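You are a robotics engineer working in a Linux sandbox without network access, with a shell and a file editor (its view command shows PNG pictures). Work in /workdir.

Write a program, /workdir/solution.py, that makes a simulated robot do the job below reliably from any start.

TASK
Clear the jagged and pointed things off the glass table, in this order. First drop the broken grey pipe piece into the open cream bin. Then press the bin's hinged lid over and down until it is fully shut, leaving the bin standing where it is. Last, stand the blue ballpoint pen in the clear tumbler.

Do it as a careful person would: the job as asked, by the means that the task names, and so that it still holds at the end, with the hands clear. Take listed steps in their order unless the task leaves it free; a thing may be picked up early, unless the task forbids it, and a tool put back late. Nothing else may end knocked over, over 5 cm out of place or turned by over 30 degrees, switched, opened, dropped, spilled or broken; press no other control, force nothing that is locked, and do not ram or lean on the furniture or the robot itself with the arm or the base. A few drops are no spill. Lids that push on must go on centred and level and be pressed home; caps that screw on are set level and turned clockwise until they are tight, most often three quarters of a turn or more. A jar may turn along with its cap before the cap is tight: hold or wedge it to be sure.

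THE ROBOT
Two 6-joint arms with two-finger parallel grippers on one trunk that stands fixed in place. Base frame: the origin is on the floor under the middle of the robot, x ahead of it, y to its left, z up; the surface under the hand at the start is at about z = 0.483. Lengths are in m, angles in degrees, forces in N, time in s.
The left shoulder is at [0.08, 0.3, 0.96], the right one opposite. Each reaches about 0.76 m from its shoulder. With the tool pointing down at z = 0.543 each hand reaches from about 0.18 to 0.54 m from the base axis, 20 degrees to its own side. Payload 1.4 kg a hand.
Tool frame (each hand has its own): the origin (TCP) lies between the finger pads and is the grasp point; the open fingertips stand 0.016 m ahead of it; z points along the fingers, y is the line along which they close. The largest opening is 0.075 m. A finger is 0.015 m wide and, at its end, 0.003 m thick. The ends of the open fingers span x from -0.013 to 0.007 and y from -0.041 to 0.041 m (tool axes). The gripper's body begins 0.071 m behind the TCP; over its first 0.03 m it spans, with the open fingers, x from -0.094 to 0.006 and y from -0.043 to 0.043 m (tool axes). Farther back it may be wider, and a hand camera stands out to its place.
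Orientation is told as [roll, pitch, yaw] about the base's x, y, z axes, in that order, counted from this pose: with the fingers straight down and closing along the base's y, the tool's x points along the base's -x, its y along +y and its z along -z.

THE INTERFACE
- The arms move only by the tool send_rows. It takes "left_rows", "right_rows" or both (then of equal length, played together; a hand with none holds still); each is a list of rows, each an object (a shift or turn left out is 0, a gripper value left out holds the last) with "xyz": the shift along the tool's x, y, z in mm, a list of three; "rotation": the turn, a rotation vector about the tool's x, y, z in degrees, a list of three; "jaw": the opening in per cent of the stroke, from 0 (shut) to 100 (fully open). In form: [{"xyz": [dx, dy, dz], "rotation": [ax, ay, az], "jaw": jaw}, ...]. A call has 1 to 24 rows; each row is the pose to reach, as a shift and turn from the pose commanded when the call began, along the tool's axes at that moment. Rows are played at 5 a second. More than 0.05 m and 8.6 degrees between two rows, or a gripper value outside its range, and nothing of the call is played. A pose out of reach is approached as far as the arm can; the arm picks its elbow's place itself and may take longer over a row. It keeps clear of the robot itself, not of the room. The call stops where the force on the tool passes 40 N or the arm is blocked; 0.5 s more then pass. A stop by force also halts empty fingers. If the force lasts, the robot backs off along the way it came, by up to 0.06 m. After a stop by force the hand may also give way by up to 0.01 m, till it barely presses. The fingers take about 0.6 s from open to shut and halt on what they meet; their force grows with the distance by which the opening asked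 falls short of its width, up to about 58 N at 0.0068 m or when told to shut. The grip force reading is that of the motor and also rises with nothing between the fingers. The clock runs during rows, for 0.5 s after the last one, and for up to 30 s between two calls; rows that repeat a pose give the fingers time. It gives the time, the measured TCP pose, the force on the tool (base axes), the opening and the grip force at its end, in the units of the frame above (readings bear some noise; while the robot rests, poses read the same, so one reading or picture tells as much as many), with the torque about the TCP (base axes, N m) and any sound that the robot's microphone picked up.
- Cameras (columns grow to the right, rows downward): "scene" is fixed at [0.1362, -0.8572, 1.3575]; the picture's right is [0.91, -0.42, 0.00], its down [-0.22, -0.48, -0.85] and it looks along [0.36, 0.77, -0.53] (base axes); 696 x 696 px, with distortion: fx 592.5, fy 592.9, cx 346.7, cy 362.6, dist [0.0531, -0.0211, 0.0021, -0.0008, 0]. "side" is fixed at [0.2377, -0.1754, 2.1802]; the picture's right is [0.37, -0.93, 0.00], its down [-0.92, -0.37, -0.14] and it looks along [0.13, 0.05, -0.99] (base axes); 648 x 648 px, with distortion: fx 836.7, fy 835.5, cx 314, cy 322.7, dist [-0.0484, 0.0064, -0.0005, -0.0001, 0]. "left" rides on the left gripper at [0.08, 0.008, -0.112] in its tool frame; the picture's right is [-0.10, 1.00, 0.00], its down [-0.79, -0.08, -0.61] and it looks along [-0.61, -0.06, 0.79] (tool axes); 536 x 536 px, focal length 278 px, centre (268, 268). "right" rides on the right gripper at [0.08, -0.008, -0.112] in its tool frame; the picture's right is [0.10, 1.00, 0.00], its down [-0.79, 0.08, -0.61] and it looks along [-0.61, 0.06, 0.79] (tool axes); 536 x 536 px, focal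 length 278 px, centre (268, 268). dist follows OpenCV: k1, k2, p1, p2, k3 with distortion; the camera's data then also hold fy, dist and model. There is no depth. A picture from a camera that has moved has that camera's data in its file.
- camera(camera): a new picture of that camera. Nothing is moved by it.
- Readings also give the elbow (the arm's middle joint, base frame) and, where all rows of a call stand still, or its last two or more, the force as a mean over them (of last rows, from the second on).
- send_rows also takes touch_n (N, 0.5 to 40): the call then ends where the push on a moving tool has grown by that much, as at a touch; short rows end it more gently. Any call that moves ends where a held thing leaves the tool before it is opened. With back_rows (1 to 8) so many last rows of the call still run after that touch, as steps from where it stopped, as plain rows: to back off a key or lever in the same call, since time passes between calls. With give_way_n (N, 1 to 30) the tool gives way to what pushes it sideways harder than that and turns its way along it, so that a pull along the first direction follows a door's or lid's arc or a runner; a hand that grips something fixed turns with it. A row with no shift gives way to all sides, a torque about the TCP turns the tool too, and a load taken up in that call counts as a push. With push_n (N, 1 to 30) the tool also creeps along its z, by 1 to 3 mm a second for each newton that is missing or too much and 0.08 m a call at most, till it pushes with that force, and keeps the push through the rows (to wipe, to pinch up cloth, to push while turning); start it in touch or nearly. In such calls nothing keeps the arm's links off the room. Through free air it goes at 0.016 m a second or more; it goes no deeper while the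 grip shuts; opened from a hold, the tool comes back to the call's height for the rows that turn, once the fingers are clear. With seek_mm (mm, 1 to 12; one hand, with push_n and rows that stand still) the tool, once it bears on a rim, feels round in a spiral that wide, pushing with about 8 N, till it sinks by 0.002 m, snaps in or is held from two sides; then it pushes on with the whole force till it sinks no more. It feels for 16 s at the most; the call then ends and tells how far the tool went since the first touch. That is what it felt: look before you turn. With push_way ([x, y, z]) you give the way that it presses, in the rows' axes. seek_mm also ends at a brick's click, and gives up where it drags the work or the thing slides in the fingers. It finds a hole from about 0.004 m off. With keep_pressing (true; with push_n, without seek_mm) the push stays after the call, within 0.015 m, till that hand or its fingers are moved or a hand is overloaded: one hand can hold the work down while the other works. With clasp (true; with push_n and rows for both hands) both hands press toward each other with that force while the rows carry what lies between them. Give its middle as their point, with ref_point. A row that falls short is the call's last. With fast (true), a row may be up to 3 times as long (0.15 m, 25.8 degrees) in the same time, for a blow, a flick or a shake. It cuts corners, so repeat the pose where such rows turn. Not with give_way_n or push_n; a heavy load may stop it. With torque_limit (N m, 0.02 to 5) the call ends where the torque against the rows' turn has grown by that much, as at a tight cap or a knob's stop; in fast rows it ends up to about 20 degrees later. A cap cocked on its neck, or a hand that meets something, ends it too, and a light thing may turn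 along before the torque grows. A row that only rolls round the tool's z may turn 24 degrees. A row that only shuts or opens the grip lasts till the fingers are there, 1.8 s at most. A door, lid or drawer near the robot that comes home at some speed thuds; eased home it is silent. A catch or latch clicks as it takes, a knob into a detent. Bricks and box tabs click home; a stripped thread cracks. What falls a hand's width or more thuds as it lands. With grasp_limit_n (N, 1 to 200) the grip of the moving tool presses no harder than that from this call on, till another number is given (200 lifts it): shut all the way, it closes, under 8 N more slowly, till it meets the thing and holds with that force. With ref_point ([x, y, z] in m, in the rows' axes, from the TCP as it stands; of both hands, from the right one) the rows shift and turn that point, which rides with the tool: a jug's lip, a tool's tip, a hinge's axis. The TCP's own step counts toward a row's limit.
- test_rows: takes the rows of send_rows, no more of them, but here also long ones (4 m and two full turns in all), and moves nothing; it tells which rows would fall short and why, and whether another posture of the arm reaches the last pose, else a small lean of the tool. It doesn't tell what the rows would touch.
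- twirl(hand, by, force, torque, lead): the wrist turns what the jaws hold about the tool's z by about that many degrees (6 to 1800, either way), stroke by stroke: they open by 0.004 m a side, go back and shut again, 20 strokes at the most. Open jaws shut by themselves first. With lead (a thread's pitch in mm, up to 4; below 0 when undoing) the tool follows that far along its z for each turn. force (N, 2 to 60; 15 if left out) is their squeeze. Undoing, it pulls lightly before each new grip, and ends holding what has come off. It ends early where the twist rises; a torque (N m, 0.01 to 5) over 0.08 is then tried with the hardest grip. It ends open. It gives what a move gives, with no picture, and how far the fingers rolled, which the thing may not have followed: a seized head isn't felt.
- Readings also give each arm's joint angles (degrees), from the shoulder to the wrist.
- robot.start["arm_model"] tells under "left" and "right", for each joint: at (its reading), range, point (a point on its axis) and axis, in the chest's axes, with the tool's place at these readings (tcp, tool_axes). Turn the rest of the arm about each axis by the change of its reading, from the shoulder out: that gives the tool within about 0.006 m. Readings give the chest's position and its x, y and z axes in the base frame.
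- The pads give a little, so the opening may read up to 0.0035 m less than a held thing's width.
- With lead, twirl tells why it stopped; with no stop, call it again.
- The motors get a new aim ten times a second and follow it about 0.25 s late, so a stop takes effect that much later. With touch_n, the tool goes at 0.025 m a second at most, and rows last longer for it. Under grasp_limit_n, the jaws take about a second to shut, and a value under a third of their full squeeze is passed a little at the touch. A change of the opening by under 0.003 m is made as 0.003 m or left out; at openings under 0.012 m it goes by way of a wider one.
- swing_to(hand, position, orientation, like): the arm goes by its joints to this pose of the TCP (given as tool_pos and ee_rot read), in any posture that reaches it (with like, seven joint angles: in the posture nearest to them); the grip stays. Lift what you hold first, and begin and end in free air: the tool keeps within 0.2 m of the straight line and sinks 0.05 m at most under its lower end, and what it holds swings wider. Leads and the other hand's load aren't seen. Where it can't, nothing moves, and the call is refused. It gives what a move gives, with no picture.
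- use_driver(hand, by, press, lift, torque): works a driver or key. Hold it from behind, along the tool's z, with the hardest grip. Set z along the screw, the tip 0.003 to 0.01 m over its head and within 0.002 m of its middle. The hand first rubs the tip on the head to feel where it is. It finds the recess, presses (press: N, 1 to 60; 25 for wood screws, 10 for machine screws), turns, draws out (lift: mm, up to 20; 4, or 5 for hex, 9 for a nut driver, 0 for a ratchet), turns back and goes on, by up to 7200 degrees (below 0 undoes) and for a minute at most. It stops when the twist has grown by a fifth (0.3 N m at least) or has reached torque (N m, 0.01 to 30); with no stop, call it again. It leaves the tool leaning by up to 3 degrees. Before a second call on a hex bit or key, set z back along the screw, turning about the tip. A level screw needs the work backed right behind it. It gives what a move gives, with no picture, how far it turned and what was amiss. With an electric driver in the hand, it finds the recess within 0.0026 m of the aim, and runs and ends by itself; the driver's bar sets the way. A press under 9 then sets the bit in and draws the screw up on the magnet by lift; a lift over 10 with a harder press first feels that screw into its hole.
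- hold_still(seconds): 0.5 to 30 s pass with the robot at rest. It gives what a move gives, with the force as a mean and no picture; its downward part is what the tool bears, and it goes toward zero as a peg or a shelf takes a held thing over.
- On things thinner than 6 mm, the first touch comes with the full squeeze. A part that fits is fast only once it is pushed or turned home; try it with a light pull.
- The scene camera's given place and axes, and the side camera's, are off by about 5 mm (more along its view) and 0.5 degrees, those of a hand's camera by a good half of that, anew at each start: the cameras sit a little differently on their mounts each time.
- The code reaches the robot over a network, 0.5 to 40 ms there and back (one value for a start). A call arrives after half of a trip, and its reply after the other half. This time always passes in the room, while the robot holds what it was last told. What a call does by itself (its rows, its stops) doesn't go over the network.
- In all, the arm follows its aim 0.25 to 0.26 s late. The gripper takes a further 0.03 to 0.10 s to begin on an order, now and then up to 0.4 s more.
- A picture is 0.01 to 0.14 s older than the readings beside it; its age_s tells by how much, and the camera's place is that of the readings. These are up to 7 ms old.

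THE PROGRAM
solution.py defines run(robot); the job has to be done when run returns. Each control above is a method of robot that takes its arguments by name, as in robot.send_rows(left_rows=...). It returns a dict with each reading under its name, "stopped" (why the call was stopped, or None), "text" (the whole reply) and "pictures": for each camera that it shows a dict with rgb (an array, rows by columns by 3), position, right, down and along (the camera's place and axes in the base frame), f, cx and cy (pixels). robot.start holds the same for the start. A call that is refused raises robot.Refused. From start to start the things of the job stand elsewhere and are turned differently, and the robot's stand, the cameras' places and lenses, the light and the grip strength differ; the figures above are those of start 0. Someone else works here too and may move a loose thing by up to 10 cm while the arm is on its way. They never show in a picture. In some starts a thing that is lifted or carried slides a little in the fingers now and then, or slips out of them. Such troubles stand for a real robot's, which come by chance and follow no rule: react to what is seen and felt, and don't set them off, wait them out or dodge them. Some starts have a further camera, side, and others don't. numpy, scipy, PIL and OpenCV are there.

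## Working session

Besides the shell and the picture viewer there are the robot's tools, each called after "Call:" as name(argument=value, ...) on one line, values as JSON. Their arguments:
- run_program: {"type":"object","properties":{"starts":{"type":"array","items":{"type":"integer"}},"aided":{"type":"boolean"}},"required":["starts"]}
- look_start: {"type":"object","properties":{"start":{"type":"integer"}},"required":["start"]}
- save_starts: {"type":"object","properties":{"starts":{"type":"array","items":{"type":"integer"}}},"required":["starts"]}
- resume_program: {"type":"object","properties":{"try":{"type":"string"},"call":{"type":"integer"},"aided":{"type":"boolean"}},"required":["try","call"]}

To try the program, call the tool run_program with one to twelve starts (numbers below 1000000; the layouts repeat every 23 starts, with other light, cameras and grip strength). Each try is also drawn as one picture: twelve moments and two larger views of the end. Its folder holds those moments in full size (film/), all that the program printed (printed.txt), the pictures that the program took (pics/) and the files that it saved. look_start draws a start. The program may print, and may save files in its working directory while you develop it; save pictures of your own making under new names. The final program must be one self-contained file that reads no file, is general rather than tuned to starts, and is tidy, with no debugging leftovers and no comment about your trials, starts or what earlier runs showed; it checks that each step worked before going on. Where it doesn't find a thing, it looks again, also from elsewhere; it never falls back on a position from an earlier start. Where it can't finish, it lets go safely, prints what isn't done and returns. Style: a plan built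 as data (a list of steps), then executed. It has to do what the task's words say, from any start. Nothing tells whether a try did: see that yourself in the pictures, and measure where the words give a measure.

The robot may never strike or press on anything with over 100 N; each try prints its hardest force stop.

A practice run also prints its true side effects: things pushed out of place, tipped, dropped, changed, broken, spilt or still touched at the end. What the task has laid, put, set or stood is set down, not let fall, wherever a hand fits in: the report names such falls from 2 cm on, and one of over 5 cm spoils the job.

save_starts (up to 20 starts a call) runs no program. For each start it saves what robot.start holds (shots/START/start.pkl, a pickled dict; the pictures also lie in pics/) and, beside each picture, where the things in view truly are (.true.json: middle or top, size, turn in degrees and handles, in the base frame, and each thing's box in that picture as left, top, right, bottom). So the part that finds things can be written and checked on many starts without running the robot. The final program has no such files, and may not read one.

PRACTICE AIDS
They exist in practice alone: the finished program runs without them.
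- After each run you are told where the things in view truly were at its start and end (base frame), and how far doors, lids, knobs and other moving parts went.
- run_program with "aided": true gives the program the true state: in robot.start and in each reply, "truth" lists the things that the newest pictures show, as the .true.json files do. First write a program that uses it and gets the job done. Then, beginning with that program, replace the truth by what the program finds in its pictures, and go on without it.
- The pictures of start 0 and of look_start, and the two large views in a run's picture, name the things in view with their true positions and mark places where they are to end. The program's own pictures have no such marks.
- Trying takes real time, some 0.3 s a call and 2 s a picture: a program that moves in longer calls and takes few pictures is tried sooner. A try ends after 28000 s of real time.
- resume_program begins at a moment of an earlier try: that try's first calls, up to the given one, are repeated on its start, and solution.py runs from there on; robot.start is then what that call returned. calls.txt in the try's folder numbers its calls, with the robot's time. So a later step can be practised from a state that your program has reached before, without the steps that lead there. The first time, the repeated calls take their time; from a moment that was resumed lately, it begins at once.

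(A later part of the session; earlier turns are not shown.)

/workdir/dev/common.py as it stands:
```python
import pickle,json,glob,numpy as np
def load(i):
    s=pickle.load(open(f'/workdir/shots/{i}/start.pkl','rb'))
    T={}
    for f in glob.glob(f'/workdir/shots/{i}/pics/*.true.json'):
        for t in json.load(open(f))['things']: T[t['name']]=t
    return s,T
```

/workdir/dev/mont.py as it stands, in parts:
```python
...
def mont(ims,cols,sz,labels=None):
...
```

```bash
mkdir -p /workdir/src; cd /workdir; cat > src/10_head.py <<'E'
"""Drop the broken pipe piece in the bin, shut the bin's lid, stand the pen in the tumbler."""
import itertools
import math
from dataclasses import dataclass, replace

import cv2
import numpy as np
from scipy import ndimage, optimize
from scipy.spatial.transform import Rotation

UP = np.array([0.0, 0.0, 1.0])
TOOL_DOWN = np.diag([-1.0, 1.0, -1.0])
TABLE = 0.483
STROKE = 0.075
FINGERTIP = 0.016


class Trouble(Exception):
    """A step did not work out; it may be tried again."""


# ---------------------------------------------------------------- geometry

def unit(v):
    v = np.asarray(v, float)
    return v / np.linalg.norm(v, axis=-1, keepdims=True)


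def heading(degrees):
    a = np.radians(degrees)
    return np.stack([np.cos(a), np.sin(a), 0 * a], -1)


def bearing(v):
    return math.degrees(math.atan2(v[1], v[0]))


def turn(rotation_vector):
    return Rotation.from_rotvec(np.radians(rotation_vector)).as_matrix()


def turn_of(matrix):
    return np.degrees(Rotation.from_matrix(matrix).as_rotvec())


def axes_from(y, z):
    """Axes (as columns) with this z and with y as near to the given one as may be."""
    z = unit(z)
    x = unit(np.cross(y, z))
    return np.stack([x, np.cross(z, x), z], -1)


def dot(a, b):
    return (a * b).sum(-1)


@dataclass
class Pose:
    p: np.ndarray
    R: np.ndarray

    def __matmul__(self, other):
        return Pose(self.p + self.R @ other.p, self.R @ other.R)

    def inverse(self):
        return Pose(-self.R.T @ self.p, self.R.T)

    def place(self, points):
        return self.p + np.asarray(points) @ self.R.T

    def shifted(self, by):
        return Pose(self.p + by, self.R)

    def line_to(self, goal, step, angle_step):
        """Poses from just after this one up to the goal."""
        w = turn_of(self.R.T @ goal.R)
        n = max(1, math.ceil(max(np.linalg.norm(goal.p - self.p) / step, np.linalg.norm(w) / angle_step)))
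        return [Pose(self.p + (goal.p - self.p) * k / n, self.R @ turn(w * k / n)) for k in range(1, n + 1)]


def rounded_distance(*beyond):
    """Signed distance to a solid, from how far a point lies beyond each pair of its faces."""
    beyond = np.stack(beyond)
    return np.linalg.norm(np.maximum(beyond, 0), axis=0) + np.minimum(beyond.max(0), 0)


def cylinder(centre, axis, radius, half_length):
    def distance(points):
        d = points - centre
        along = d @ axis
        across = np.sqrt(np.maximum(dot(d, d) - along ** 2, 0))
        return rounded_distance(across - radius, np.abs(along) - half_length)
    return distance


def box(centre, half_size, axes=np.eye(3)):
    def distance(points):
        return rounded_distance(*np.moveaxis(np.abs((points - centre) @ axes) - half_size, -1, 0))
    return distance


def balls(centres, radii):
    def distance(points):
        return (np.linalg.norm(points[..., None, :] - centres, axis=-1) - radii).min(-1)
    return distance


def segment_distance(points, a, b):
    t = np.clip(dot(points - a, b - a) / dot(b - a, b - a), 0, 1)
    return np.linalg.norm(points - a - t[..., None] * (b - a), axis=-1)


E
cat > src/20_kin.py <<'E'
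# ---------------------------------------------------------------- the arm's shape and paths

TRUNK = [box([0.01, 0, 0.822], [0.15, 0.435, 0.036]), cylinder([0, 0, 0.4], UP, 0.11, 0.4),
         cylinder([-0.03, 0, 1.4], UP, 0.06, 0.55)]
FINGER_BALLS = 6


def hand_balls(opening):
    """Balls (x, y, z, radius in the tool frame) that cover the hand; the fingers' ends come first."""
    h = opening / 2
    finger = [(-0.003, h + 0.002, 0.010, 0.006), (-0.003, h + 0.005, -0.002, 0.009), (-0.005, h + 0.010, -0.018, 0.014),
              (-0.006, h + 0.020, -0.038, 0.018)]
    finger += [(x, y, z, r) for x in (-0.030, -0.056, -0.082)
               for y, z, r in ((max(h + 0.022, 0.04), -0.052, 0.017), (0.03, -0.062, 0.02))]
    body = [(-0.015, 0, -0.068, 0.022), (-0.08, 0, -0.075, 0.024), (-0.0435, 0, -0.1, 0.033),
            (-0.0435, 0, -0.135, 0.033), (0.015, 0, -0.122, 0.012), (0.045, 0, -0.12, 0.014), (0.086, 0, -0.12, 0.026)]
    return np.array([(x, s * y, z, r) for x, y, z, r in finger for s in (-1, 1)] + body)


class Linkage:
    """Closed-form kinematics of one arm. A posture is six angles: swing, shoulder, elbow, wrist pitch, yaw, roll."""

    def __init__(self, start, side):
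        model = start['arm_model'][side]
        chest = np.array(start['chest position'])
        at = np.array(model['point']) + chest
        yaw_axis = np.array(model['axis'][5])
        wrist = at[5] + yaw_axis * ((at[6] - at[5]) @ yaw_axis)
        self.foot = np.array([*at[0, :2], at[1, 2]])
        self.offset = np.linalg.norm(at[1] - self.foot)
        self.upper, self.fore = np.linalg.norm(at[3] - at[1]), np.linalg.norm(at[4] - at[3])
        self.neck = np.linalg.norm(wrist - at[4])
        self.wrist = np.array(model['tool_axes']) @ (wrist - chest - model['tcp'])
        crook = model['at'][3] - math.degrees(math.acos(unit(at[3] - at[1]) @ unit(at[4] - at[3])))
        self.crook = math.radians(crook)
        ranges = np.array(model['range'])[[0, 1, 3, 4, 5, 6]] - np.array([0, 0, crook, -crook, 90, 0])[:, None]
        self.low = np.maximum(ranges[:, 0] + 6, [-100, -70, 14, -180, -75, -180])
        self.high = np.minimum(ranges[:, 1] - 6, [100, 180, 150, 180, 75, 180])

    def forward(self, q):
        """Tool places, tool axes and the joints' places and directions, for an array of postures."""
        swing, shoulder, elbow, pitch, yaw, roll = np.radians(np.atleast_2d(q)).T[..., None]
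        out = heading(np.degrees(swing[:, 0]))
        side = np.cross(UP, out)

        def leaning(angle):
            return np.sin(angle) * out + np.cos(angle) * UP

        fore = shoulder + elbow
        neck, front = leaning(fore + pitch), leaning(fore + pitch - np.pi / 2)
        s = self.foot + self.offset * out
        e = s + self.upper * leaning(shoulder)
        j = e + self.fore * leaning(fore)
        w = j + self.neck * neck
        z = np.cos(yaw) * neck + np.sin(yaw) * side
        y0 = np.cross(front, z)
        x = -np.cos(roll) * front - np.sin(roll) * y0
        axes = np.stack([x, np.cross(z, x), z], -1)
        knuckle = e + 0.06 * leaning(fore + self.crook - np.pi / 2)
        return w - axes @ self.wrist, axes, (s, e, knuckle, j, w, front)

    def pose(self, q):
        p, axes, _ = self.forward(q)
        return Pose(p[0], axes[0])

    def inverse(self, p, axes):
        """Postures for arrays of tool places and axes."""
        p, axes = np.atleast_2d(p), np.reshape(axes, (-1, 3, 3))
        w = p + axes @ self.wrist - self.foot
        swing = np.arctan2(w[:, 1], w[:, 0])
        out = heading(np.degrees(swing))
        z = axes[:, :, 2]
        pitch = np.arctan2(dot(z, out), z[:, 2]) % (2 * np.pi)
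        front = -np.cos(pitch)[:, None] * out + np.sin(pitch)[:, None] * UP
        r = dot(w, out) - self.offset - self.neck * np.sin(pitch)
        h = w[:, 2] - self.neck * np.cos(pitch)
        elbow = np.arccos(np.clip((r * r + h * h - self.upper ** 2 - self.fore ** 2) / (2 * self.upper * self.fore), -1, 1))
        shoulder = np.arctan2(r, h) - np.arctan2(self.fore * np.sin(elbow), self.upper + self.fore * np.cos(elbow))
        yaw = np.arcsin(np.clip(dot(z, np.cross(UP, out)), -1, 1))
        roll = np.arctan2(dot(axes[:, :, 1], front), -dot(axes[:, :, 0], front))
        return np.degrees(np.stack([swing, shoulder, elbow, pitch - shoulder - elbow, yaw, roll], 1))

    def postures(self, poses):
        return self.inverse(np.array([a.p for a in poses]), np.array([a.R for a in poses]))

    def slack(self, q):
        """Degrees left to the nearest joint limit."""
        return np.minimum(q - self.low, self.high - q).min(-1)

    def balls(self, q, hand):
        """Centres and radii of balls over the hand and the links, and the hand's distance from the links."""
        p, axes, (s, e, knuckle, j, w, front) = self.forward(q)
        held = p[:, None] + hand[:, :3] @ axes.transpose(0, 2, 1)
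        links = [(w, 0.036), (w + 0.062 * front, 0.047), ((w + j) / 2, 0.04), (j, 0.046), (e, 0.055)]
        links += [(j + (knuckle - j) * t, 0.044) for t in (0.2, 0.4, 0.6, 0.8, 1.0)]
        links += [(e + (s - e) * t, 0.044) for t in (0.25, 0.5)]
        own = np.minimum(segment_distance(held, s[:, None], e[:, None]) - 0.04,
                         segment_distance(held, self.foot, self.foot - 0.1 * UP) - 0.055)
        own = np.minimum(own, segment_distance(held, knuckle[:, None], j[:, None]) - 0.035)
        centres = np.concatenate([held, np.stack([c for c, _ in links], 1)], 1)
        return centres, np.r_[hand[:, 3], [r for _, r in links]], (own - hand[:, 3]).min(1)


@dataclass
class Space:
    """The room that an arm has: what stands in it and what the hand holds."""
    linkage: Linkage
    solids: list
    hand: np.ndarray
    free_of_table: tuple = ()

    def clearance(self, q):
        """Least distance of the arm from anything; below zero where a joint is beyond its range."""
        q = np.atleast_2d(q)
        centres, radii, own = self.linkage.balls(q, self.hand)
        gap = centres[..., 2] - TABLE
        gap[:, list(self.free_of_table)] = 1.0
        for solid in self.solids + TRUNK:
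            gap = np.minimum(gap, solid(centres))
        least = np.minimum((gap - radii).min(1), own + 0.005)
        slack = self.linkage.slack(q)
        return np.where(slack < 0, np.minimum(least, 0) + 0.002 * slack, least)

    def path(self, start, goal, margin=0.035):
        """Postures that lead from start to goal with the margin kept, or None."""
        weight = np.array([1, 1, 1, 0.6, 0.5, 0.3])
        rng = np.random.default_rng(0)

        def far(a, b):
            return np.linalg.norm((a - b) * weight, axis=-1)

        ends = self.clearance([start, goal]) - 0.004

        def free(a, b):
            q = np.linspace(a, b, int(far(a, b) / 1.2) + 2)
            need = np.minimum(ends[0] + 0.0006 * far(q, start), ends[1] + 0.0006 * far(q, goal))
            return bool((self.clearance(q) >= np.minimum(need, margin)).all())

        def grow(tree, target):
            nodes, parents = tree
            near = int(np.argmin(far(np.array(nodes), target)))
            while True:
                left = far(nodes[near], target)
                step = target if left < 12 else nodes[near] + (target - nodes[near]) * 12 / left
                if not free(nodes[near], step):
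                    return near, False
                nodes.append(step)
                parents.append(near)
                near = len(nodes) - 1
                if left < 12:
                    return near, True

        def branch(tree, node):
            return [] if node is None else branch(tree, tree[1][node]) + [tree[0][node]]

        if free(start, goal):
            return [start, goal]
        trees = [([start], [None]), ([goal], [None])]
        low = np.maximum(np.minimum(start, goal) - 45, self.linkage.low)
        high = np.minimum(np.maximum(start, goal) + 45, self.linkage.high)
        for k in range(1500):
            a, b = trees[k % 2], trees[1 - k % 2]
            tip, _ = grow(a, rng.uniform(low, high))
            meet, met = grow(b, a[0][tip])
            if met:
                way = branch(a, tip) + branch(b, meet)[::-1][1:]
                way = way if k % 2 == 0 else way[::-1]
                break
        else:
            return None
        for _ in range(120):
            i, j = np.sort(rng.integers(0, len(way) - 1, 2))
            a, b = (way[n] + (way[n + 1] - way[n]) * rng.random() for n in (i, j))
            if i < j and free(a, b):
                way = way[:i + 1] + [a, b] + way[j + 1:]
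        return way


E
cat > src/30_arm.py <<'E'
# ---------------------------------------------------------------- moving an arm

class Arm:
    """One arm: its last readings, the pose that it was last told, and its moves."""

    def __init__(self, robot, side):
        self.robot, self.side = robot, side
        self.linkage = Linkage(robot.start, side)
        self.load = np.zeros((0, 4))
        self.read(robot.start)
        self.told = self.pose
        self.jaw = STROKE

    def read(self, reply):
        tilt = Rotation.from_euler('xyz', reply[self.side + '_ee_rot'], degrees=True).as_matrix()
        self.pose = Pose(np.array(reply[self.side + '_tool_pos']), tilt @ TOOL_DOWN)
        self.opening = reply[self.side + '_opening']
        self.force = np.array(reply[self.side + '_contact_force'])
        self.reply = reply

    @property
    def posture(self):
        return self.linkage.postures([self.told])[0]

    def shape(self, opening=None):
        return np.vstack([hand_balls(self.opening if opening is None else opening), self.load])

    def solid(self):
        centres, radii, _ = self.linkage.balls(self.posture, self.shape())
        return balls(centres[0], radii)

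    def play(self, poses, jaw=None, **options):
        """Runs through the poses. Gives why the arm was stopped, or None."""
        if jaw is not None:
            self.jaw = jaw
        for first in range(0, len(poses), 24):
            part = poses[first:first + 24]
            steps = [self.told.inverse() @ pose for pose in part]
            rows = [{'xyz': (1000 * s.p).tolist(), 'rotation': turn_of(s.R).tolist()} for s in steps]
            if jaw is not None:
                rows = [dict(row, jaw=100 * jaw / STROKE) for row in rows]
            self.read(self.robot.send_rows(**{self.side + '_rows': rows}, **options))
            stopped = self.reply['stopped']
            astray = np.linalg.norm(self.pose.p - part[-1].p) > 0.03
            self.told = self.pose if stopped else part[-1]
            DBG('play', self.side, len(part), 'p', self.pose.p, 'err', np.round(1000 * (self.pose.p - part[-1].p), 1), np.round(turn_of(self.pose.R @ part[-1].R.T), 1), 'F', self.force, 'o', self.opening, stopped, extra(self.reply))
            if stopped or astray:
                return stopped or 'fell short'
        return None

    def line(self, goal, step=0.02, **options):
        return self.play(self.told.line_to(goal, step, 250 * step), **options)

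    def grip(self, opening, **options):
        self.play([self.told] * 2, jaw=opening, **options)

    def settle(self, goal, within=0.0015):
        """Tells the arm a pose that makes up for its sag, till it reads the goal."""
        for _ in range(3):
            miss = goal.p - self.pose.p
            if np.linalg.norm(miss) < within:
                break
            if self.line(Pose(self.told.p + 0.8 * miss, self.told.R)):
                break

    def follow(self, way, step=0.03):
        """Runs along a chain of postures, slowly at both ends."""
        dense = np.vstack([np.linspace(a, b, int(np.abs(b - a).max() * 4) + 2) for a, b in zip(way, way[1:])])
        p, axes, _ = self.linkage.forward(dense)
        turned = np.degrees(Rotation.from_matrix(axes[:-1].transpose(0, 2, 1) @ axes[1:]).magnitude())
        cost = np.maximum.reduce([np.linalg.norm(np.diff(p, axis=0), axis=1) / step, turned / (230 * step),
                                  np.abs(np.diff(dense, axis=0)).max(1) / (230 * step)])
        total = np.r_[0, np.cumsum(cost)]
        n = math.ceil(total[-1]) + 1
        marks = (np.r_[np.arange(n - 1) + 0.5, n - 1] / max(n - 1, 1)) * total[-1] if n > 1 else total[-1:]
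        picks = np.minimum(np.searchsorted(total, marks), len(dense) - 1)
        return self.play([Pose(p[k], axes[k]) for k in picks])


E
cat > dev/dbg.py <<'E'
import pickle
LOG = []
def DBG(*a):
    print(*[np.round(x, 4) if isinstance(x, np.ndarray) else (round(x, 4) if isinstance(x, float) else x) for x in a])
def extra(r):
    skip = ('clock', 'left_', 'right_', 'chest', 'right joints', 'left joints')
    return [l for l in r['text'].split('\n') if not l.startswith(skip)], r['clock']
def truth(r): return {t['name']: t for t in r['truth']}
E
cat > dev/mk.sh <<'E'
#!/bin/bash
# usage: mk.sh out parts...
out=$1; shift; cat "$@" > $out
E
chmod +x dev/mk.sh
cat > dev/bin_geo.py <<'E'
BIN_RADIUS, BIN_HEIGHT = 0.125, 0.345
LID_OPEN = 94.0

@dataclass
class Bin:
    centre: np.ndarray
    front: float
    lid: float = LID_OPEN

    @property
    def rim(self):
        return np.array([*self.centre, TABLE + BIN_HEIGHT])

    def lid_pose(self, angle):
        """The lid's frame: origin on the hinge, x toward its free edge, z out of its top."""
        ahead = heading(self.front)
        hinge = np.cross(UP, ahead)
        return Pose(self.rim - BIN_RADIUS * ahead + 0.004 * UP, turn(-angle * hinge) @ axes_from(hinge, UP))

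    def body(self):
        ahead = heading(self.front)
        foot = np.array([*self.centre, TABLE])
        return [cylinder(foot + BIN_HEIGHT / 2 * UP, UP, BIN_RADIUS + 0.002, BIN_HEIGHT / 2 + 0.003),
                box(foot + 0.15 * ahead + 0.025 * UP, [0.032, 0.045, 0.025], axes_from(np.cross(UP, ahead), UP))]

    def cover(self, angle):
        lid = self.lid_pose(angle)
        return [cylinder(lid.place([0.126, 0, 0.014]), lid.R[:, 2], BIN_RADIUS + 0.003, 0.016),
                box(lid.place([0.26, 0, 0.003]), [0.018, 0.045, 0.008], lid.R)]

    def solids(self):
        return self.body() + self.cover(self.lid)

E
cat src/10_head.py dev/dbg.py src/20_kin.py src/30_arm.py dev/bin_geo.py > dev/lib1.py
cat > /tmp/t.py <<'E'
import sys; sys.path.insert(0,'/workdir/dev')
from common import *; from lib1 import *
import time
np.set_printoptions(precision=3,suppress=True,linewidth=200)
s,T=load(1); L=Linkage(s,'right'); print(L.low,L.high)
q=np.random.uniform(L.low,L.high,(5,6)); q[:,0]*=.3; q[:,1]=30; q[:,2]=90; p,a,_=L.forward(q); print(np.abs(L.inverse(p,a)-q).max(1))
def lid_poses(b,L,u,v,alpha,beta,roll,angles):
    out=[]
    for th in angles:
        lp=b.lid_pose(th); away=np.sign(lp.R[:,1]@(lp.p-L.foot))
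        tip=lp.place([u,-away*v,0.03])
        al=np.radians(alpha);be=np.radians(beta)
        z=lp.R@np.array([np.cos(al)*np.sin(be),away*np.cos(al)*np.cos(be),-np.sin(al)])
        out.append((tip,z))
    tips=np.array([o[0] for o in out]);z=np.array([o[1] for o in out])
    side=np.cross(UP,unit(tips-L.foot))
    R=axes_from(side,z)@turn([0,0,roll])
    return tips-FINGERTIP*z,R
for front,c in [(90,(0.55,-0.23)),(-104,(0.541,-0.263)),(-85,(0.546,-0.313)),(90,(0.55,-0.28)),(89,(0.571,-0.185)),(180,(0.55,-0.23)),(0,(0.55,-0.23)),(45,(0.55,-0.23)),(135,(0.55,-0.23)),(-45,(0.55,-0.23)),(-135,(0.55,-0.23))]:
    b=Bin(np.array(c),front); res=[]; angles=np.linspace(94,0,8)
    for u,v,al,be,ro in itertools.product([0.19],[0.0,0.04],[20,35,50,65,80],[-90,-60,-30,0,30,60,90],[-60,0,60]):
        p,R=lid_poses(b,L,u,v,al,be,ro,angles); q=L.inverse(p,R)
        cl=[Space(L,b.body()+b.cover(th),hand_balls(0)[6:]).clearance(qq)[0] for th,qq in zip(angles,q)]
        res.append((round(min(min(cl),0.03)+0.0003*min(L.slack(q).min(),30),4),u,v,al,be,ro,round(min(cl),3),round(L.slack(q).min())))
    res.sort(reverse=True); print(front,c,[tuple(float(x) for x in r) for r in res[:3]])
E
python3 /tmp/t.py
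```

```text
[-100.     -70.      14.     -68.235  -75.    -112.   ] [100.    112.    150.     95.765  75.    112.   ]
[ 15.228 208.024  29.533  58.206 136.799]
90 (0.55, -0.23) [(0.0236, 0.19, 0.0, 50.0, -30.0, 60.0, 0.023, 1.0), (0.0218, 0.19, 0.04, 50.0, -30.0, 60.0, 0.022, 1.0), (0.0155, 0.19, 0.0, 35.0, -30.0, 60.0, 0.012, 13.0)]
-104 (0.541, -0.263) [(-0.0013, 0.19, 0.04, 20.0, -30.0, 60.0, -0.006, 14.0), (-0.0169, 0.19, 0.04, 20.0, -30.0, -60.0, -0.015, -7.0), (-0.0186, 0.19, 0.04, 20.0, 0.0, 0.0, -0.018, -2.0)]
-85 (0.546, -0.313) [(0.0154, 0.19, 0.0, 35.0, -30.0, -60.0, 0.012, 12.0), (0.0145, 0.19, 0.04, 35.0, -30.0, -60.0, 0.012, 10.0), (0.0099, 0.19, 0.0, 35.0, 0.0, -60.0, 0.008, 5.0)]
90 (0.55, -0.28) [(0.0163, 0.19, 0.0, 35.0, -30.0, 60.0, 0.013, 10.0), (0.0155, 0.19, 0.04, 35.0, -30.0, 60.0, 0.013, 9.0), (0.006, 0.19, 0.0, 35.0, 0.0, 60.0, 0.005, 2.0)]
89 (0.571, -0.185) [(0.027, 0.19, 0.0, 50.0, -30.0, 60.0, 0.026, 3.0), (0.0262, 0.19, 0.04, 50.0, -30.0, 60.0, 0.026, 2.0), (0.0159, 0.19, 0.04, 35.0, -30.0, 60.0, 0.011, 16.0)]
180 (0.55, -0.23) [(-0.0885, 0.19, 0.0, 20.0, -90.0, 60.0, -0.077, -38.0), (-0.0885, 0.19, 0.0, 20.0, -90.0, -60.0, -0.077, -38.0), (-0.0888, 0.19, 0.04, 20.0, -90.0, -60.0, -0.077, -39.0)]
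0 (0.55, -0.23) [(-0.0322, 0.19, 0.04, 80.0, 30.0, 0.0, -0.028, -14.0), (-0.0322, 0.19, 0.04, 80.0, 0.0, 60.0, -0.028, -14.0), (-0.0322, 0.19, 0.04, 80.0, 0.0, 0.0, -0.028, -14.0)]
45 (0.55, -0.23) [(0.0304, 0.19, 0.04, 65.0, 0.0, 60.0, 0.033, 1.0), (0.0263, 0.19, 0.0, 50.0, 0.0, 60.0, 0.026, 2.0), (0.0088, 0.19, 0.0, 50.0, 0.0, 0.0, 0.009, 1.0)]
135 (0.55, -0.23) [(-0.0437, 0.19, 0.0, 20.0, 0.0, 60.0, -0.039, -14.0), (-0.0562, 0.19, 0.0, 20.0, 0.0, 0.0, -0.053, -12.0), (-0.0631, 0.19, 0.0, 20.0, -30.0, 60.0, -0.059, -14.0)]
-45 (0.55, -0.23) [(0.03, 0.19, 0.0, 50.0, 0.0, -60.0, 0.026, 13.0), (0.0294, 0.19, 0.04, 50.0, 0.0, -60.0, 0.026, 11.0), (0.0262, 0.19, 0.0, 65.0, 0.0, -60.0, 0.026, 2.0)]
-135 (0.55, -0.23) [(-0.0755, 0.19, 0.04, 20.0, -60.0, 0.0, -0.066, -33.0), (-0.0756, 0.19, 0.0, 20.0, -60.0, 60.0, -0.066, -32.0), (-0.0761, 0.19, 0.0, 20.0, -30.0, 0.0, -0.067, -32.0)]
```

```bash
cd /workdir; sed -i 's/x = -np.cos(roll) \* front - np.sin(roll) \* y0/x = -np.cos(roll) * front + np.sin(roll) * y0/' src/20_kin.py
cat > dev/exp_lid.py <<'E'
def lid_poses(b,L,u,v,alpha,beta,roll,angles,depth=0.03):
    out=[]
    for th in angles:
        lp=b.lid_pose(th); away=np.sign(lp.R[:,1]@(lp.p-L.foot))
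        tip=lp.place([u,-away*v,depth])
        al=np.radians(alpha);be=np.radians(beta)
        z=lp.R@np.array([np.cos(al)*np.sin(be),away*np.cos(al)*np.cos(be),-np.sin(al)])
        out.append((tip,z))
    tips=np.array([o[0] for o in out]);z=np.array([o[1] for o in out])
    side=np.cross(UP,unit(tips-L.foot))
    R=axes_from(side,z)@turn([0,0,roll])
    return tips-FINGERTIP*z,R

def run(robot):
    T = truth(robot.start); t = T['pedal bin']
    b = Bin(np.array(t['centre'][:2]), t['yaw'] - 90)
    a = Arm(robot, 'right'); L = a.linkage
    a.grip(0)
    res=[]; angles=np.linspace(100,0,8)
    for u,v,al,be,ro in itertools.product([0.19],[0.0,0.04],[20,30,40,50,65],[-60,-45,-30,-15,0,30],[-90,-60,-30,0,30,60,90]):
        p,R=lid_poses(b,L,u,v,al,be,ro,angles); q=L.inverse(p,R)
        cl=[Space(L,b.body()+b.cover(th),hand_balls(0)[6:]).clearance(qq)[0] for th,qq in zip(angles,q)]
        res.append((round(min(min(cl),0.03)+0.0005*min(L.slack(q).min(),20),4),u,v,al,be,ro))
    best=max(res); print(best)
    p,R=lid_poses(b,L,*best[1:],[104],0.035)
    sp=Space(L,b.solids(),hand_balls(0)); q=L.inverse(p,R)[0]; print(q, sp.clearance(q))
    way=sp.path(a.posture,q); print(np.round(way))
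    a.follow(way)
    robot.camera(camera='scene')
    for th in range(100,-9,-8):
        p,R=lid_poses(b,L,*best[1:],[th,th-4])
        a.play([Pose(x,y) for x,y in zip(p,R)])
        r=robot.camera(camera='scene'); T=truth(r); print(th-4,'lid',T['pedal bin lid']['now'],T['pedal bin']['centre'],T['pedal bin']['tilt'],T['pedal bin']['yaw'])
    a.line(a.told.shifted(0.06*UP))
    r=robot.camera(camera='scene'); T=truth(r); print('lid',T['pedal bin lid']['now'],T['pedal bin']['centre'],T['pedal bin']['tilt'],T['pedal bin']['yaw'])
E
cat src/10_head.py dev/dbg.py src/20_kin.py src/30_arm.py dev/bin_geo.py > dev/lib1.py; cat dev/lib1.py dev/exp_lid.py > solution.py; python3 /tmp/t.py | head -3 | cut -c1-200
```

```text
[-100.     -70.      14.     -68.235  -75.    -112.   ] [100.    112.    150.     95.765  75.    112.   ]
[0. 0. 0. 0. 0.]
90 (0.55, -0.23) [(0.0218, 0.19, 0.04, 50.0, -30.0, 60.0, 0.022, 1.0), (0.0216, 0.19, 0.0, 50.0, -30.0, 60.0, 0.021, 1.0), (0.013, 0.19, 0.0, 35.0, -30.0, 60.0, 0.009, 13.0)]
```

Call:
run_program(starts=[1], aided=true)

```text
start 1: the program crashed; ended at 12 s after 6 calls; force stops 0; side effects: bin lid is still touched; picture: runs/004_start1/film.png
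truly, at the start (base frame, m): broken pipe piece middle [0.314, -0.198, 0.51], turned 172.0 degrees; bin top [0.55, -0.23, 0.507], turned 180.0 degrees; pedal bin lid middle [0.55, -0.378, 0.957], turned to 94.0 degrees (shut 0.0, open 94.0); ballpoint pen middle [0.311, 0.13, 0.488], turned 172.0 degrees; tumbler top [0.259, 0.038, 0.495], turned 138.0 degrees; mobile phone middle [0.564, 0.383, 0.584], turned 160.0 degrees; pedal bin middle [0.55, -0.23, 0.656], turned 180.0 degrees
truly, at the end (base frame, m): broken pipe piece middle [0.314, -0.198, 0.51], turned 172.0 degrees; bin top [0.55, -0.23, 0.507], turned 180.0 degrees; pedal bin lid middle [0.55, -0.378, 0.957], turned to 93.8 degrees (shut 0.0, open 94.0); ballpoint pen middle [0.311, 0.13, 0.488], turned 172.0 degrees; tumbler top [0.259, 0.038, 0.495], turned 138.0 degrees; mobile phone middle [0.564, 0.383, 0.584], turned 160.0 degrees
truly, parts that move: pedal bin lid turns from 0 (shut) to 94 (open) degrees: 94 at the start, 93.8 to 94 on the way, 93.8 at the end
play right 2 p [ 0.3086 -0.3018  0.885 ] err [ 0.  -0.2  0. ] [0. 0. 0.] F [-0.5 -0.1  0.2] o 0.0 None ([], 1.4)
(np.float64(0.0156), 0.19, 0.04, 40, -45, 60)
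[-38.19900767  58.88284411  21.88493417 105.56024541  68.13941487
  10.30772283] [-0.01959028]
[[ -0.   8. 104.  67.  -0.  -0.]
 [  1.   7. 105.  66.   1.  -0.]
 [  6.   2.  87.  61.  12.   2.]
 [  2.   5.  71.  63.  17.   1.]
 [ -3.   8.  53.  65.  22.   0.]
 [ -4.   8.  48.  66.  24.   0.]
 [-21.  16.  46.  76.  26.  -4.]
 [-22.  17.  46.  77.  27.  -4.]
 [-27.  20.  46.  81.  28.  -5.]
 [-27.  21.  46.  81.  29.  -5.]
 [-38.  59.  22. 106.  68.  10.]
 [-38.  59.  22. 106.  68.  10.]]
play right 24 p [ 0.4839 -0.4243  1.0613] err [-0.7 -0.6  2.9] [-0.8 -0.7  0.4] F [-7.8  6.7 -6.9] o 0.0 None ([], 9.0)
play right 7 p [ 0.5109 -0.4527  1.0131] err [ 9.6 -5.7 -0.7] [-5.1 -5.8 -0.2] F [ 2.1  3.5 -0.4] o 0.0 None ([], 10.9)
play right 2 p [ 0.5018 -0.4188  1.0265] err [ 0.5 -3.   1.1] [ 0.4 -0.6  0.1] F [  7.  -10.8   3.1] o 0.0 None ([], 11.9)
Traceback (most recent call last):
  File "solution.py", line 443, in run
    r=robot.camera(camera='scene'); T=truth(r); print(th-4,'lid',T['pedal bin lid']['now'],T['pedal bin']['centre'],T['pedal bin']['tilt'],T['pedal bin']['yaw'])
                                                                                           ~^^^^^^^^^^^^^
KeyError: 'pedal bin'
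```

```bash
cd /workdir; python3 - <<'E'
s=open('dev/exp_lid.py').read()
s=s.replace("[104],0.035","[98],0.035").replace("range(100,-9,-8)","range(96,-9,-8)")
s=s.replace("T=truth(r);","T.update(truth(r));").replace("T['pedal bin']['centre'],T['pedal bin']['tilt'],T['pedal bin']['yaw']","T['pedal bin lid']['pivot'],T['pedal bin lid']['axis']").replace("print(np.round(way))","")
open('dev/exp_lid.py','w').write(s)
E
cat dev/lib1.py dev/exp_lid.py > solution.py
```

```text
(no output)
```

Call:
run_program(starts=[1], aided=true)

```text
start 1: the program ran to its end; ended at 25 s after 34 calls; force stops 0; side effects: bin lid is still touched; picture: runs/005_start1/film.png
truly, at the start (base frame, m): broken pipe piece middle [0.314, -0.198, 0.51], turned 172.0 degrees; bin top [0.55, -0.23, 0.507], turned 180.0 degrees; pedal bin lid middle [0.55, -0.378, 0.957], turned to 94.0 degrees (shut 0.0, open 94.0); ballpoint pen middle [0.311, 0.13, 0.488], turned 172.0 degrees; tumbler top [0.259, 0.038, 0.495], turned 138.0 degrees; mobile phone middle [0.564, 0.383, 0.584], turned 160.0 degrees; pedal bin middle [0.55, -0.23, 0.656], turned 180.0 degrees
truly, at the end (base frame, m): broken pipe piece middle [0.314, -0.198, 0.51], turned 172.0 degrees; bin top [0.55, -0.23, 0.507], turned -180.0 degrees; pedal bin lid middle [0.55, -0.229, 0.846], turned to -0.0 degrees (shut 0.0, open 94.0); ballpoint pen middle [0.311, 0.13, 0.488], turned 172.0 degrees; tumbler top [0.259, 0.038, 0.495], turned 138.0 degrees; pedal bin middle [0.55, -0.23, 0.656], turned -180.0 degrees; mobile phone middle [0.564, 0.383, 0.584], turned 160.0 degrees; pedal middle [0.55, -0.08, 0.522], turned to -0.0 degrees (shut 0.0, open 6.0); yarn offcut middle [0.769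, -0.107, 0.528]; yarn ball middle [0.758, -0.131, 0.512], turned 177.0 degrees
truly, parts that move: pedal bin lid turns from 0 (shut) to 94 (open) degrees: 94 at the start, -0 to 94 on the way, -0 at the end; pedal turns from 0 (shut) to 6 (open) degrees: -0 at the start, -0 to -0 on the way, -0 at the end
[-0.4 -4.5 -2.6] [ 0.5 -0.1  0. ] F [ 4.5 -6.8  2.5] o 0.0 None ([], 11.2)
92 lid 89.8 [0.55, -0.355, 0.832] [1.0, 0.0, 0.0]
play right 2 p [ 0.5013 -0.376   1.0319] err [-0.  -1.7 -1.9] [ 0.8 -0.1 -0.2] F [ 5.3 -5.1  1.6] o 0.0 None ([], 12.2)
84 lid 80.5 [0.55, -0.355, 0.832] [1.0, 0.0, 0.0]
play right 2 p [ 0.5028 -0.348   1.0321] err [ 1.5 -2.  -2.4] [0.8 0.3 0.3] F [ 8.2 -5.6  2.1] o 0.0 None ([], 13.2)
76 lid 70.9 [0.55, -0.355, 0.832] [1.0, 0.0, 0.0]
play right 2 p [ 0.5036 -0.3195  1.029 ] err [ 2.3 -1.6 -2.3] [ 0.5  0.5 -0. ] F [ 7.2 -4.8  2.7] o 0.0 None ([], 14.3)
68 lid 35.9 [0.55, -0.355, 0.832] [1.0, 0.0, 0.0]
play right 2 p [ 0.5005 -0.2925  1.0222] err [-0.8 -1.9 -2. ] [0.5 0.3 0.1] F [-4.  -0.4 -1.4] o 0.0 None (['heard: thud'], 15.2)
60 lid -0.0 [0.55, -0.355, 0.832] [1.0, 0.0, 0.0]
play right 2 p [ 0.5018 -0.2663  1.0108] err [ 0.5 -1.9 -2.6] [0.3 0.4 0.1] F [ 9.  -3.2  2.3] o 0.0 None ([], 16.2)
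52 lid -0.0 [0.55, -0.355, 0.832] [1.0, 0.0, 0.0]
play right 2 p [ 0.5025 -0.2412  0.9988] err [ 1.2 -1.1 -0.2] [0.1 0.3 0.1] F [ 6.2 -0.9  3.5] o 0.0 None ([], 17.2)
44 lid -0.0 [0.55, -0.355, 0.832] [1.0, 0.0, 0.0]
play right 2 p [ 0.5022 -0.2207  0.9842] err [ 0.9 -2.7  2.8] [ 0.1 -0.3  0.1] F [3.7 0.3 2.4] o 0.0 None ([], 18.2)
36 lid -0.0 [0.55, -0.355, 0.832] [1.0, 0.0, 0.0]
play right 2 p [ 0.5004 -0.2003  0.968 ] err [-0.9 -1.8  7.2] [ 0.5 -0.4  0.2] F [ 0.9 -0.7  2. ] o 0.0 None ([], 19.2)
28 lid -0.0 [0.55, -0.355, 0.832] [1.0, 0.0, 0.0]
play right 2 p [ 0.5008 -0.184   0.944 ] err [-0.5 -1.9  6.2] [ 0.5 -0.4  0.2] F [-3.4 -1.   1.2] o 0.0 None ([], 20.1)
20 lid -0.0 [0.55, -0.355, 0.832] [1.0, 0.0, 0.0]
play right 2 p [ 0.4987 -0.1697  0.9186] err [-2.6 -0.6  5.9] [0.4 0.  0.1] F [-4.6 -3.3 -0.1] o 0.0 None ([], 21.1)
12 lid -0.0 [0.55, -0.355, 0.832] [1.0, 0.0, 0.0]
play right 2 p [ 0.4979 -0.1609  0.8922] err [-3.4 -1.3  6.2] [-0.2  0.2  0. ] F [-7.  -4.9  0.9] o 0.0 None ([], 22.1)
4 lid -0.0 [0.55, -0.355, 0.832] [1.0, 0.0, 0.0]
play right 2 p [ 0.4962 -0.1585  0.8876] err [-5.1 -4.5 29.3] [-2.9 -1.   0.7] F [-5.2  0.3 10. ] o 0.0 None ([], 23.1)
-4 lid -0.0 [0.55, -0.355, 0.832] [1.0, 0.0, 0.0]
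play right 2 p [ 0.523  -0.1431  0.8843] err [21.7  9.2 54.2] [  0.1 -10.   -0.8] F [-3.6 -1.1 10.5] o 0.0 None ([], 24.1)
-12 lid -0.0 [0.55, -0.355, 0.832] [1.0, 0.0, 0.0]
play right 3 p [ 0.5026 -0.1514  0.8884] err [ 1.3  0.9 -1.7] [-1.5 -1.1 -0.1] F [ 0.3  1.  -1.9] o 0.0 None ([], 25.2)
lid -0.0 [0.55, -0.355, 0.832] [1.0, 0.0, 0.0]
```

```bash
cd /workdir; cat > dev/exp_view.py <<'E'
def cam_mount(a):
    c = a.robot.start['pictures'][a.side]
    return a.pose.inverse() @ Pose(np.array(c['position']), np.stack([c['right'], c['down'], c['along']], 1))
def view_posture(a, sp, mount, target, az, el, dist):
    best = None
    d = -(heading(az) * math.cos(math.radians(el)) + UP * math.sin(math.radians(el)))
    for spin in range(0, 360, 10):
        for lift in (15, 25, 33):
            C = Pose(target - dist * d, axes_from(np.array([0.3, 1, 0.1]), d) @ turn([0, 0, spin]) @ turn([-lift, 0, 0]))
            q = a.linkage.postures([C @ mount.inverse()])[0]
            s = min(sp.clearance(q)[0], 0.04) + 0.0003 * min(a.linkage.slack(q), 20) - 0.00003 * abs(q[5])
            if best is None or s > best[0]: best = (s, q)
    return best
def run(robot):
    T = truth(robot.start); t = T['pedal bin']
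    b = Bin(np.array(t['centre'][:2]), t['yaw'] - 90)
    R_, L_ = Arm(robot, 'right'), Arm(robot, 'left')
    mounts = {a.side: cam_mount(a) for a in (R_, L_)}
    tu = np.array(T['tumbler'].get('top', T['tumbler'].get('centre'))); tu[2] = 0.529
    pc = np.array(T['broken pipe piece']['centre']); pen = np.array(T['ballpoint pen']['centre'])
    things = [cylinder(tu, UP, 0.04, 0.046), cylinder(pc, UP, 0.08, 0.028)]
    log = []
    for a, o, targets in ((R_, L_, [('pipe', pc, 0.19)]), (L_, R_, [('pipe', pc, 0.19), ('pen', pen, 0.17), ('tum', tu, 0.21)])):
        home = a.posture
        sp = Space(a.linkage, b.solids() + things + [o.solid()], a.shape())
        for name, target, dist in targets:
            n = 0
            for az, el in [(0, 89), (180, 50), (135, 45), (90, 45), (225, 45), (270, 45), (45, 55), (315, 55), (0, 60)]:
                s, q = view_posture(a, sp, mounts[a.side], target, az, el, dist)
                if s < 0.03 or (name != 'pipe' and n >= 3): continue
                way = sp.path(a.posture, q)
                if way is None: continue
                a.follow(way); n += 1
                r = robot.camera(camera=a.side); log.append((name, a.side, az, el, r['pictures'][a.side], truth(r)))
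        a.follow(sp.path(a.posture, home))
    pickle.dump(log, open('log.pkl', 'wb'))
E
cat dev/lib1.py dev/exp_view.py > solution.py
```

```text
(no output)
```

Call:
run_program(starts=[8], aided=true)

```text
start 8: the program ran to its end; ended at 70 s after 39 calls; force stops 0; side effects: none; picture: runs/006_start8/film.png
truly, at the start (base frame, m): broken pipe piece middle [0.287, -0.087, 0.51], turned 135.0 degrees; bin top [0.55, -0.28, 0.507], turned 180.0 degrees; pedal bin lid middle [0.55, -0.428, 0.957], turned to 94.0 degrees (shut 0.0, open 94.0); ballpoint pen middle [0.477, -0.044, 0.488], turned -59.0 degrees; tumbler top [0.331, 0.091, 0.495], turned 134.0 degrees; mobile phone middle [0.564, 0.333, 0.584], turned 160.0 degrees; pedal bin middle [0.55, -0.28, 0.656], turned 180.0 degrees; tumbler middle [0.331, 0.091, 0.529], turned 134.0 degrees; pedal middle [0.55, -0.13, 0.522], turned to -0.0 degrees (shut 0.0, open 6.0)
truly, at the end (base frame, m): broken pipe piece middle [0.268, -0.167, 0.51], turned 134.0 degrees; bin top [0.55, -0.28, 0.507], turned 180.0 degrees; pedal bin lid middle [0.55, -0.428, 0.957], turned to 94.0 degrees (shut 0.0, open 94.0); ballpoint pen middle [0.477, -0.044, 0.488], turned -59.0 degrees; tumbler top [0.331, 0.091, 0.495], turned 134.0 degrees; mobile phone middle [0.564, 0.333, 0.584], turned 160.0 degrees; pedal bin middle [0.55, -0.28, 0.656], turned 180.0 degrees; tumbler middle [0.331, 0.091, 0.529], turned 134.0 degrees; pedal middle [0.55, -0.13, 0.522], turned to -0.0 degrees (shut 0.0, open 6.0)
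truly, parts that move: pedal bin lid turns from 0 (shut) to 94 (open) degrees: 94 at the start, 94 to 94 on the way, 94 at the end; pedal turns from 0 (shut) to 6 (open) degrees: -0 at the start, -0 to -0 on the way, -0 at the end
 0.3333 -0.0283  0.5865] err [2.7 1.4 5. ] [ 0.4 -0.  -0.3] F [-3.  -3.3  3.5] o 0.075 None ([], 5.5)
play right 17 p [ 0.288  -0.0732  0.5923] err [ 1.5  0.9 -0.2] [ 0.4 -0.   0.1] F [1.8 1.2 0.2] o 0.075 None ([], 9.7)
play right 9 p [ 0.3067 -0.0579  0.6088] err [1.2 1.8 2.8] [ 0.6  0.1 -0. ] F [-1.8 -4.4  3.1] o 0.075 None ([], 12.3)
play right 17 p [ 0.2916 -0.1009  0.5936] err [0.1 1.8 1.8] [ 0.1  0.  -0.2] F [-0.1  1.9  2.6] o 0.075 None ([], 16.6)
play right 10 p [ 0.2838 -0.0958  0.5897] err [-4.  -2.2 -3.5] [-0.5  0.3 -0.4] F [-1.9 -0.7 -2.9] o 0.075 None ([], 19.4)
play right 9 p [ 0.3017 -0.0585  0.609 ] err [3.6 0.1 2.2] [-0.  -0.5 -0.5] F [-0.8 -0.9  1.9] o 0.075 None ([], 22.0)
play right 7 p [ 0.273  -0.0477  0.6058] err [2.4 1.9 2.9] [ 0.8 -0.3 -0.6] F [-1.1 -1.9  2.5] o 0.075 None ([], 24.0)
play right 23 p [ 0.3926 -0.3014  0.8863] err [-0.9  1.2  1.5] [ 0.3 -0.4  0.3] F [-2.3  0.4 -0.6] o 0.075 None ([], 29.4)
play left 19 p [ 0.2866 -0.0931  0.5962] err [ 0.2 -0.3  4.3] [-0.1  0.5 -0.3] F [-2.5  7.3  4.8] o 0.075 None ([], 33.8)
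play left 10 p [ 0.3008 -0.0572  0.5983] err [-3.8  2.7 -6.3] [0.8 0.4 0.4] F [-0.3 -0.9 -3.6] o 0.075 None ([], 36.6)
play left 9 p [ 0.304  -0.0845  0.6088] err [-0.8 -0.5  0.5] [-0.1 -0.3  0.1] F [-3.   1.   1.7] o 0.075 None ([], 39.1)
play left 9 p [ 0.2942 -0.1102  0.6111] err [ 3.9 -0.2  3.9] [ 0.  -0.4  0.3] F [-3.7  5.7  2.4] o 0.075 None ([], 41.6)
play left 8 p [ 0.2683 -0.1115  0.6088] err [ 2.8 -2.7  3.6] [-0.7 -0.   0.6] F [ 1.3 -2.2 -0.5] o 0.075 None ([], 43.8)
play left 24 p [ 0.4596 -0.0321  0.5753] err [ 1.3 -5.8  5.2] [-0.5 -0.3 -0.8] F [ 3.7 -2.6 -1.6] o 0.075 None ([], 49.5)
play left 4 p [ 0.4975 -0.032   0.5777] err [ 1.8 -4.5  6.6] [-0.6 -0.2 -0.5] F [ 2.  -2.5 -1.2] o 0.075 None ([], 50.9)
play left 7 p [0.5161 0.0012 0.5574] err [ 4.6 -3.   6. ] [-0.1 -0.5  0.1] F [-0.1 -0.7  4.6] o 0.075 None ([], 52.9)
play left 16 p [ 0.4688 -0.0516  0.5679] err [-1.9  4.9 -5.7] [0.7 0.5 0.7] F [ 4.7 -2.1 -4.2] o 0.075 None ([], 56.8)
play left 11 p [0.3779 0.0433 0.6127] err [-2.6  2.9 -7.1] [0.1 0.6 0.1] F [ 7.4 -4.5 -7.5] o 0.075 None ([], 60.0)
play left 12 p [0.3221 0.0863 0.6395] err [-3.   3.  -4.3] [ 0.8  0.9 -0.3] F [ 1.3 -0.9 -3.4] o 0.075 None ([], 63.3)
play left 7 p [0.3341 0.1163 0.6429] err [ 1.2 -1.6  1.9] [ 0.  -0.4  0.2] F [ 0.3 -2.5  2.8] o 0.075 None ([], 65.3)
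play left 19 p [0.3949 0.2965 0.8787] err [-2.7 -3.1 -6.4] [-0.3  1.  -0.1] F [-4.1 -2.1 -2.9] o 0.075 None ([], 70.0)
```

```bash
cd /workdir; python3 - <<'E'
import sys; sys.path.insert(0,'/workdir/dev')
from common import *; from geo import *; from mont import mont
log=pickle.load(open('runs/006_start8/log.pkl','rb'))
for k,l in enumerate(log): print(k,l[:4],l[5]['broken pipe piece']['centre'])
ims=[l[4]['rgb'][:400,:,::-1].copy() for l in log]
cv2.imwrite('dev/m3.jpg',mont(ims,5,(400,300),[f'{k} {l[:4]}' for k,l in enumerate(log)]))
E
```

```text
0 ('pipe', 'right', 0, 89) [0.274, -0.143, 0.51]
1 ('pipe', 'right', 180, 50) [0.268, -0.167, 0.51]
2 ('pipe', 'right', 135, 45) [0.268, -0.167, 0.51]
3 ('pipe', 'right', 225, 45) [0.268, -0.167, 0.51]
4 ('pipe', 'right', 270, 45) [0.268, -0.167, 0.51]
5 ('pipe', 'right', 315, 55) [0.268, -0.167, 0.51]
6 ('pipe', 'right', 0, 60) [0.268, -0.167, 0.51]
7 ('pipe', 'left', 180, 50) [0.268, -0.167, 0.51]
8 ('pipe', 'left', 135, 45) [0.268, -0.167, 0.51]
9 ('pipe', 'left', 90, 45) [0.268, -0.167, 0.51]
10 ('pipe', 'left', 45, 55) [0.268, -0.167, 0.51]
11 ('pipe', 'left', 0, 60) [0.268, -0.167, 0.51]
12 ('pen', 'left', 180, 50) [0.268, -0.167, 0.51]
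13 ('pen', 'left', 135, 45) [0.268, -0.167, 0.51]
14 ('pen', 'left', 90, 45) [0.268, -0.167, 0.51]
15 ('tum', 'left', 0, 89) [0.268, -0.167, 0.51]
16 ('tum', 'left', 180, 50) [0.268, -0.167, 0.51]
17 ('tum', 'left', 135, 45) [0.268, -0.167, 0.51]
```

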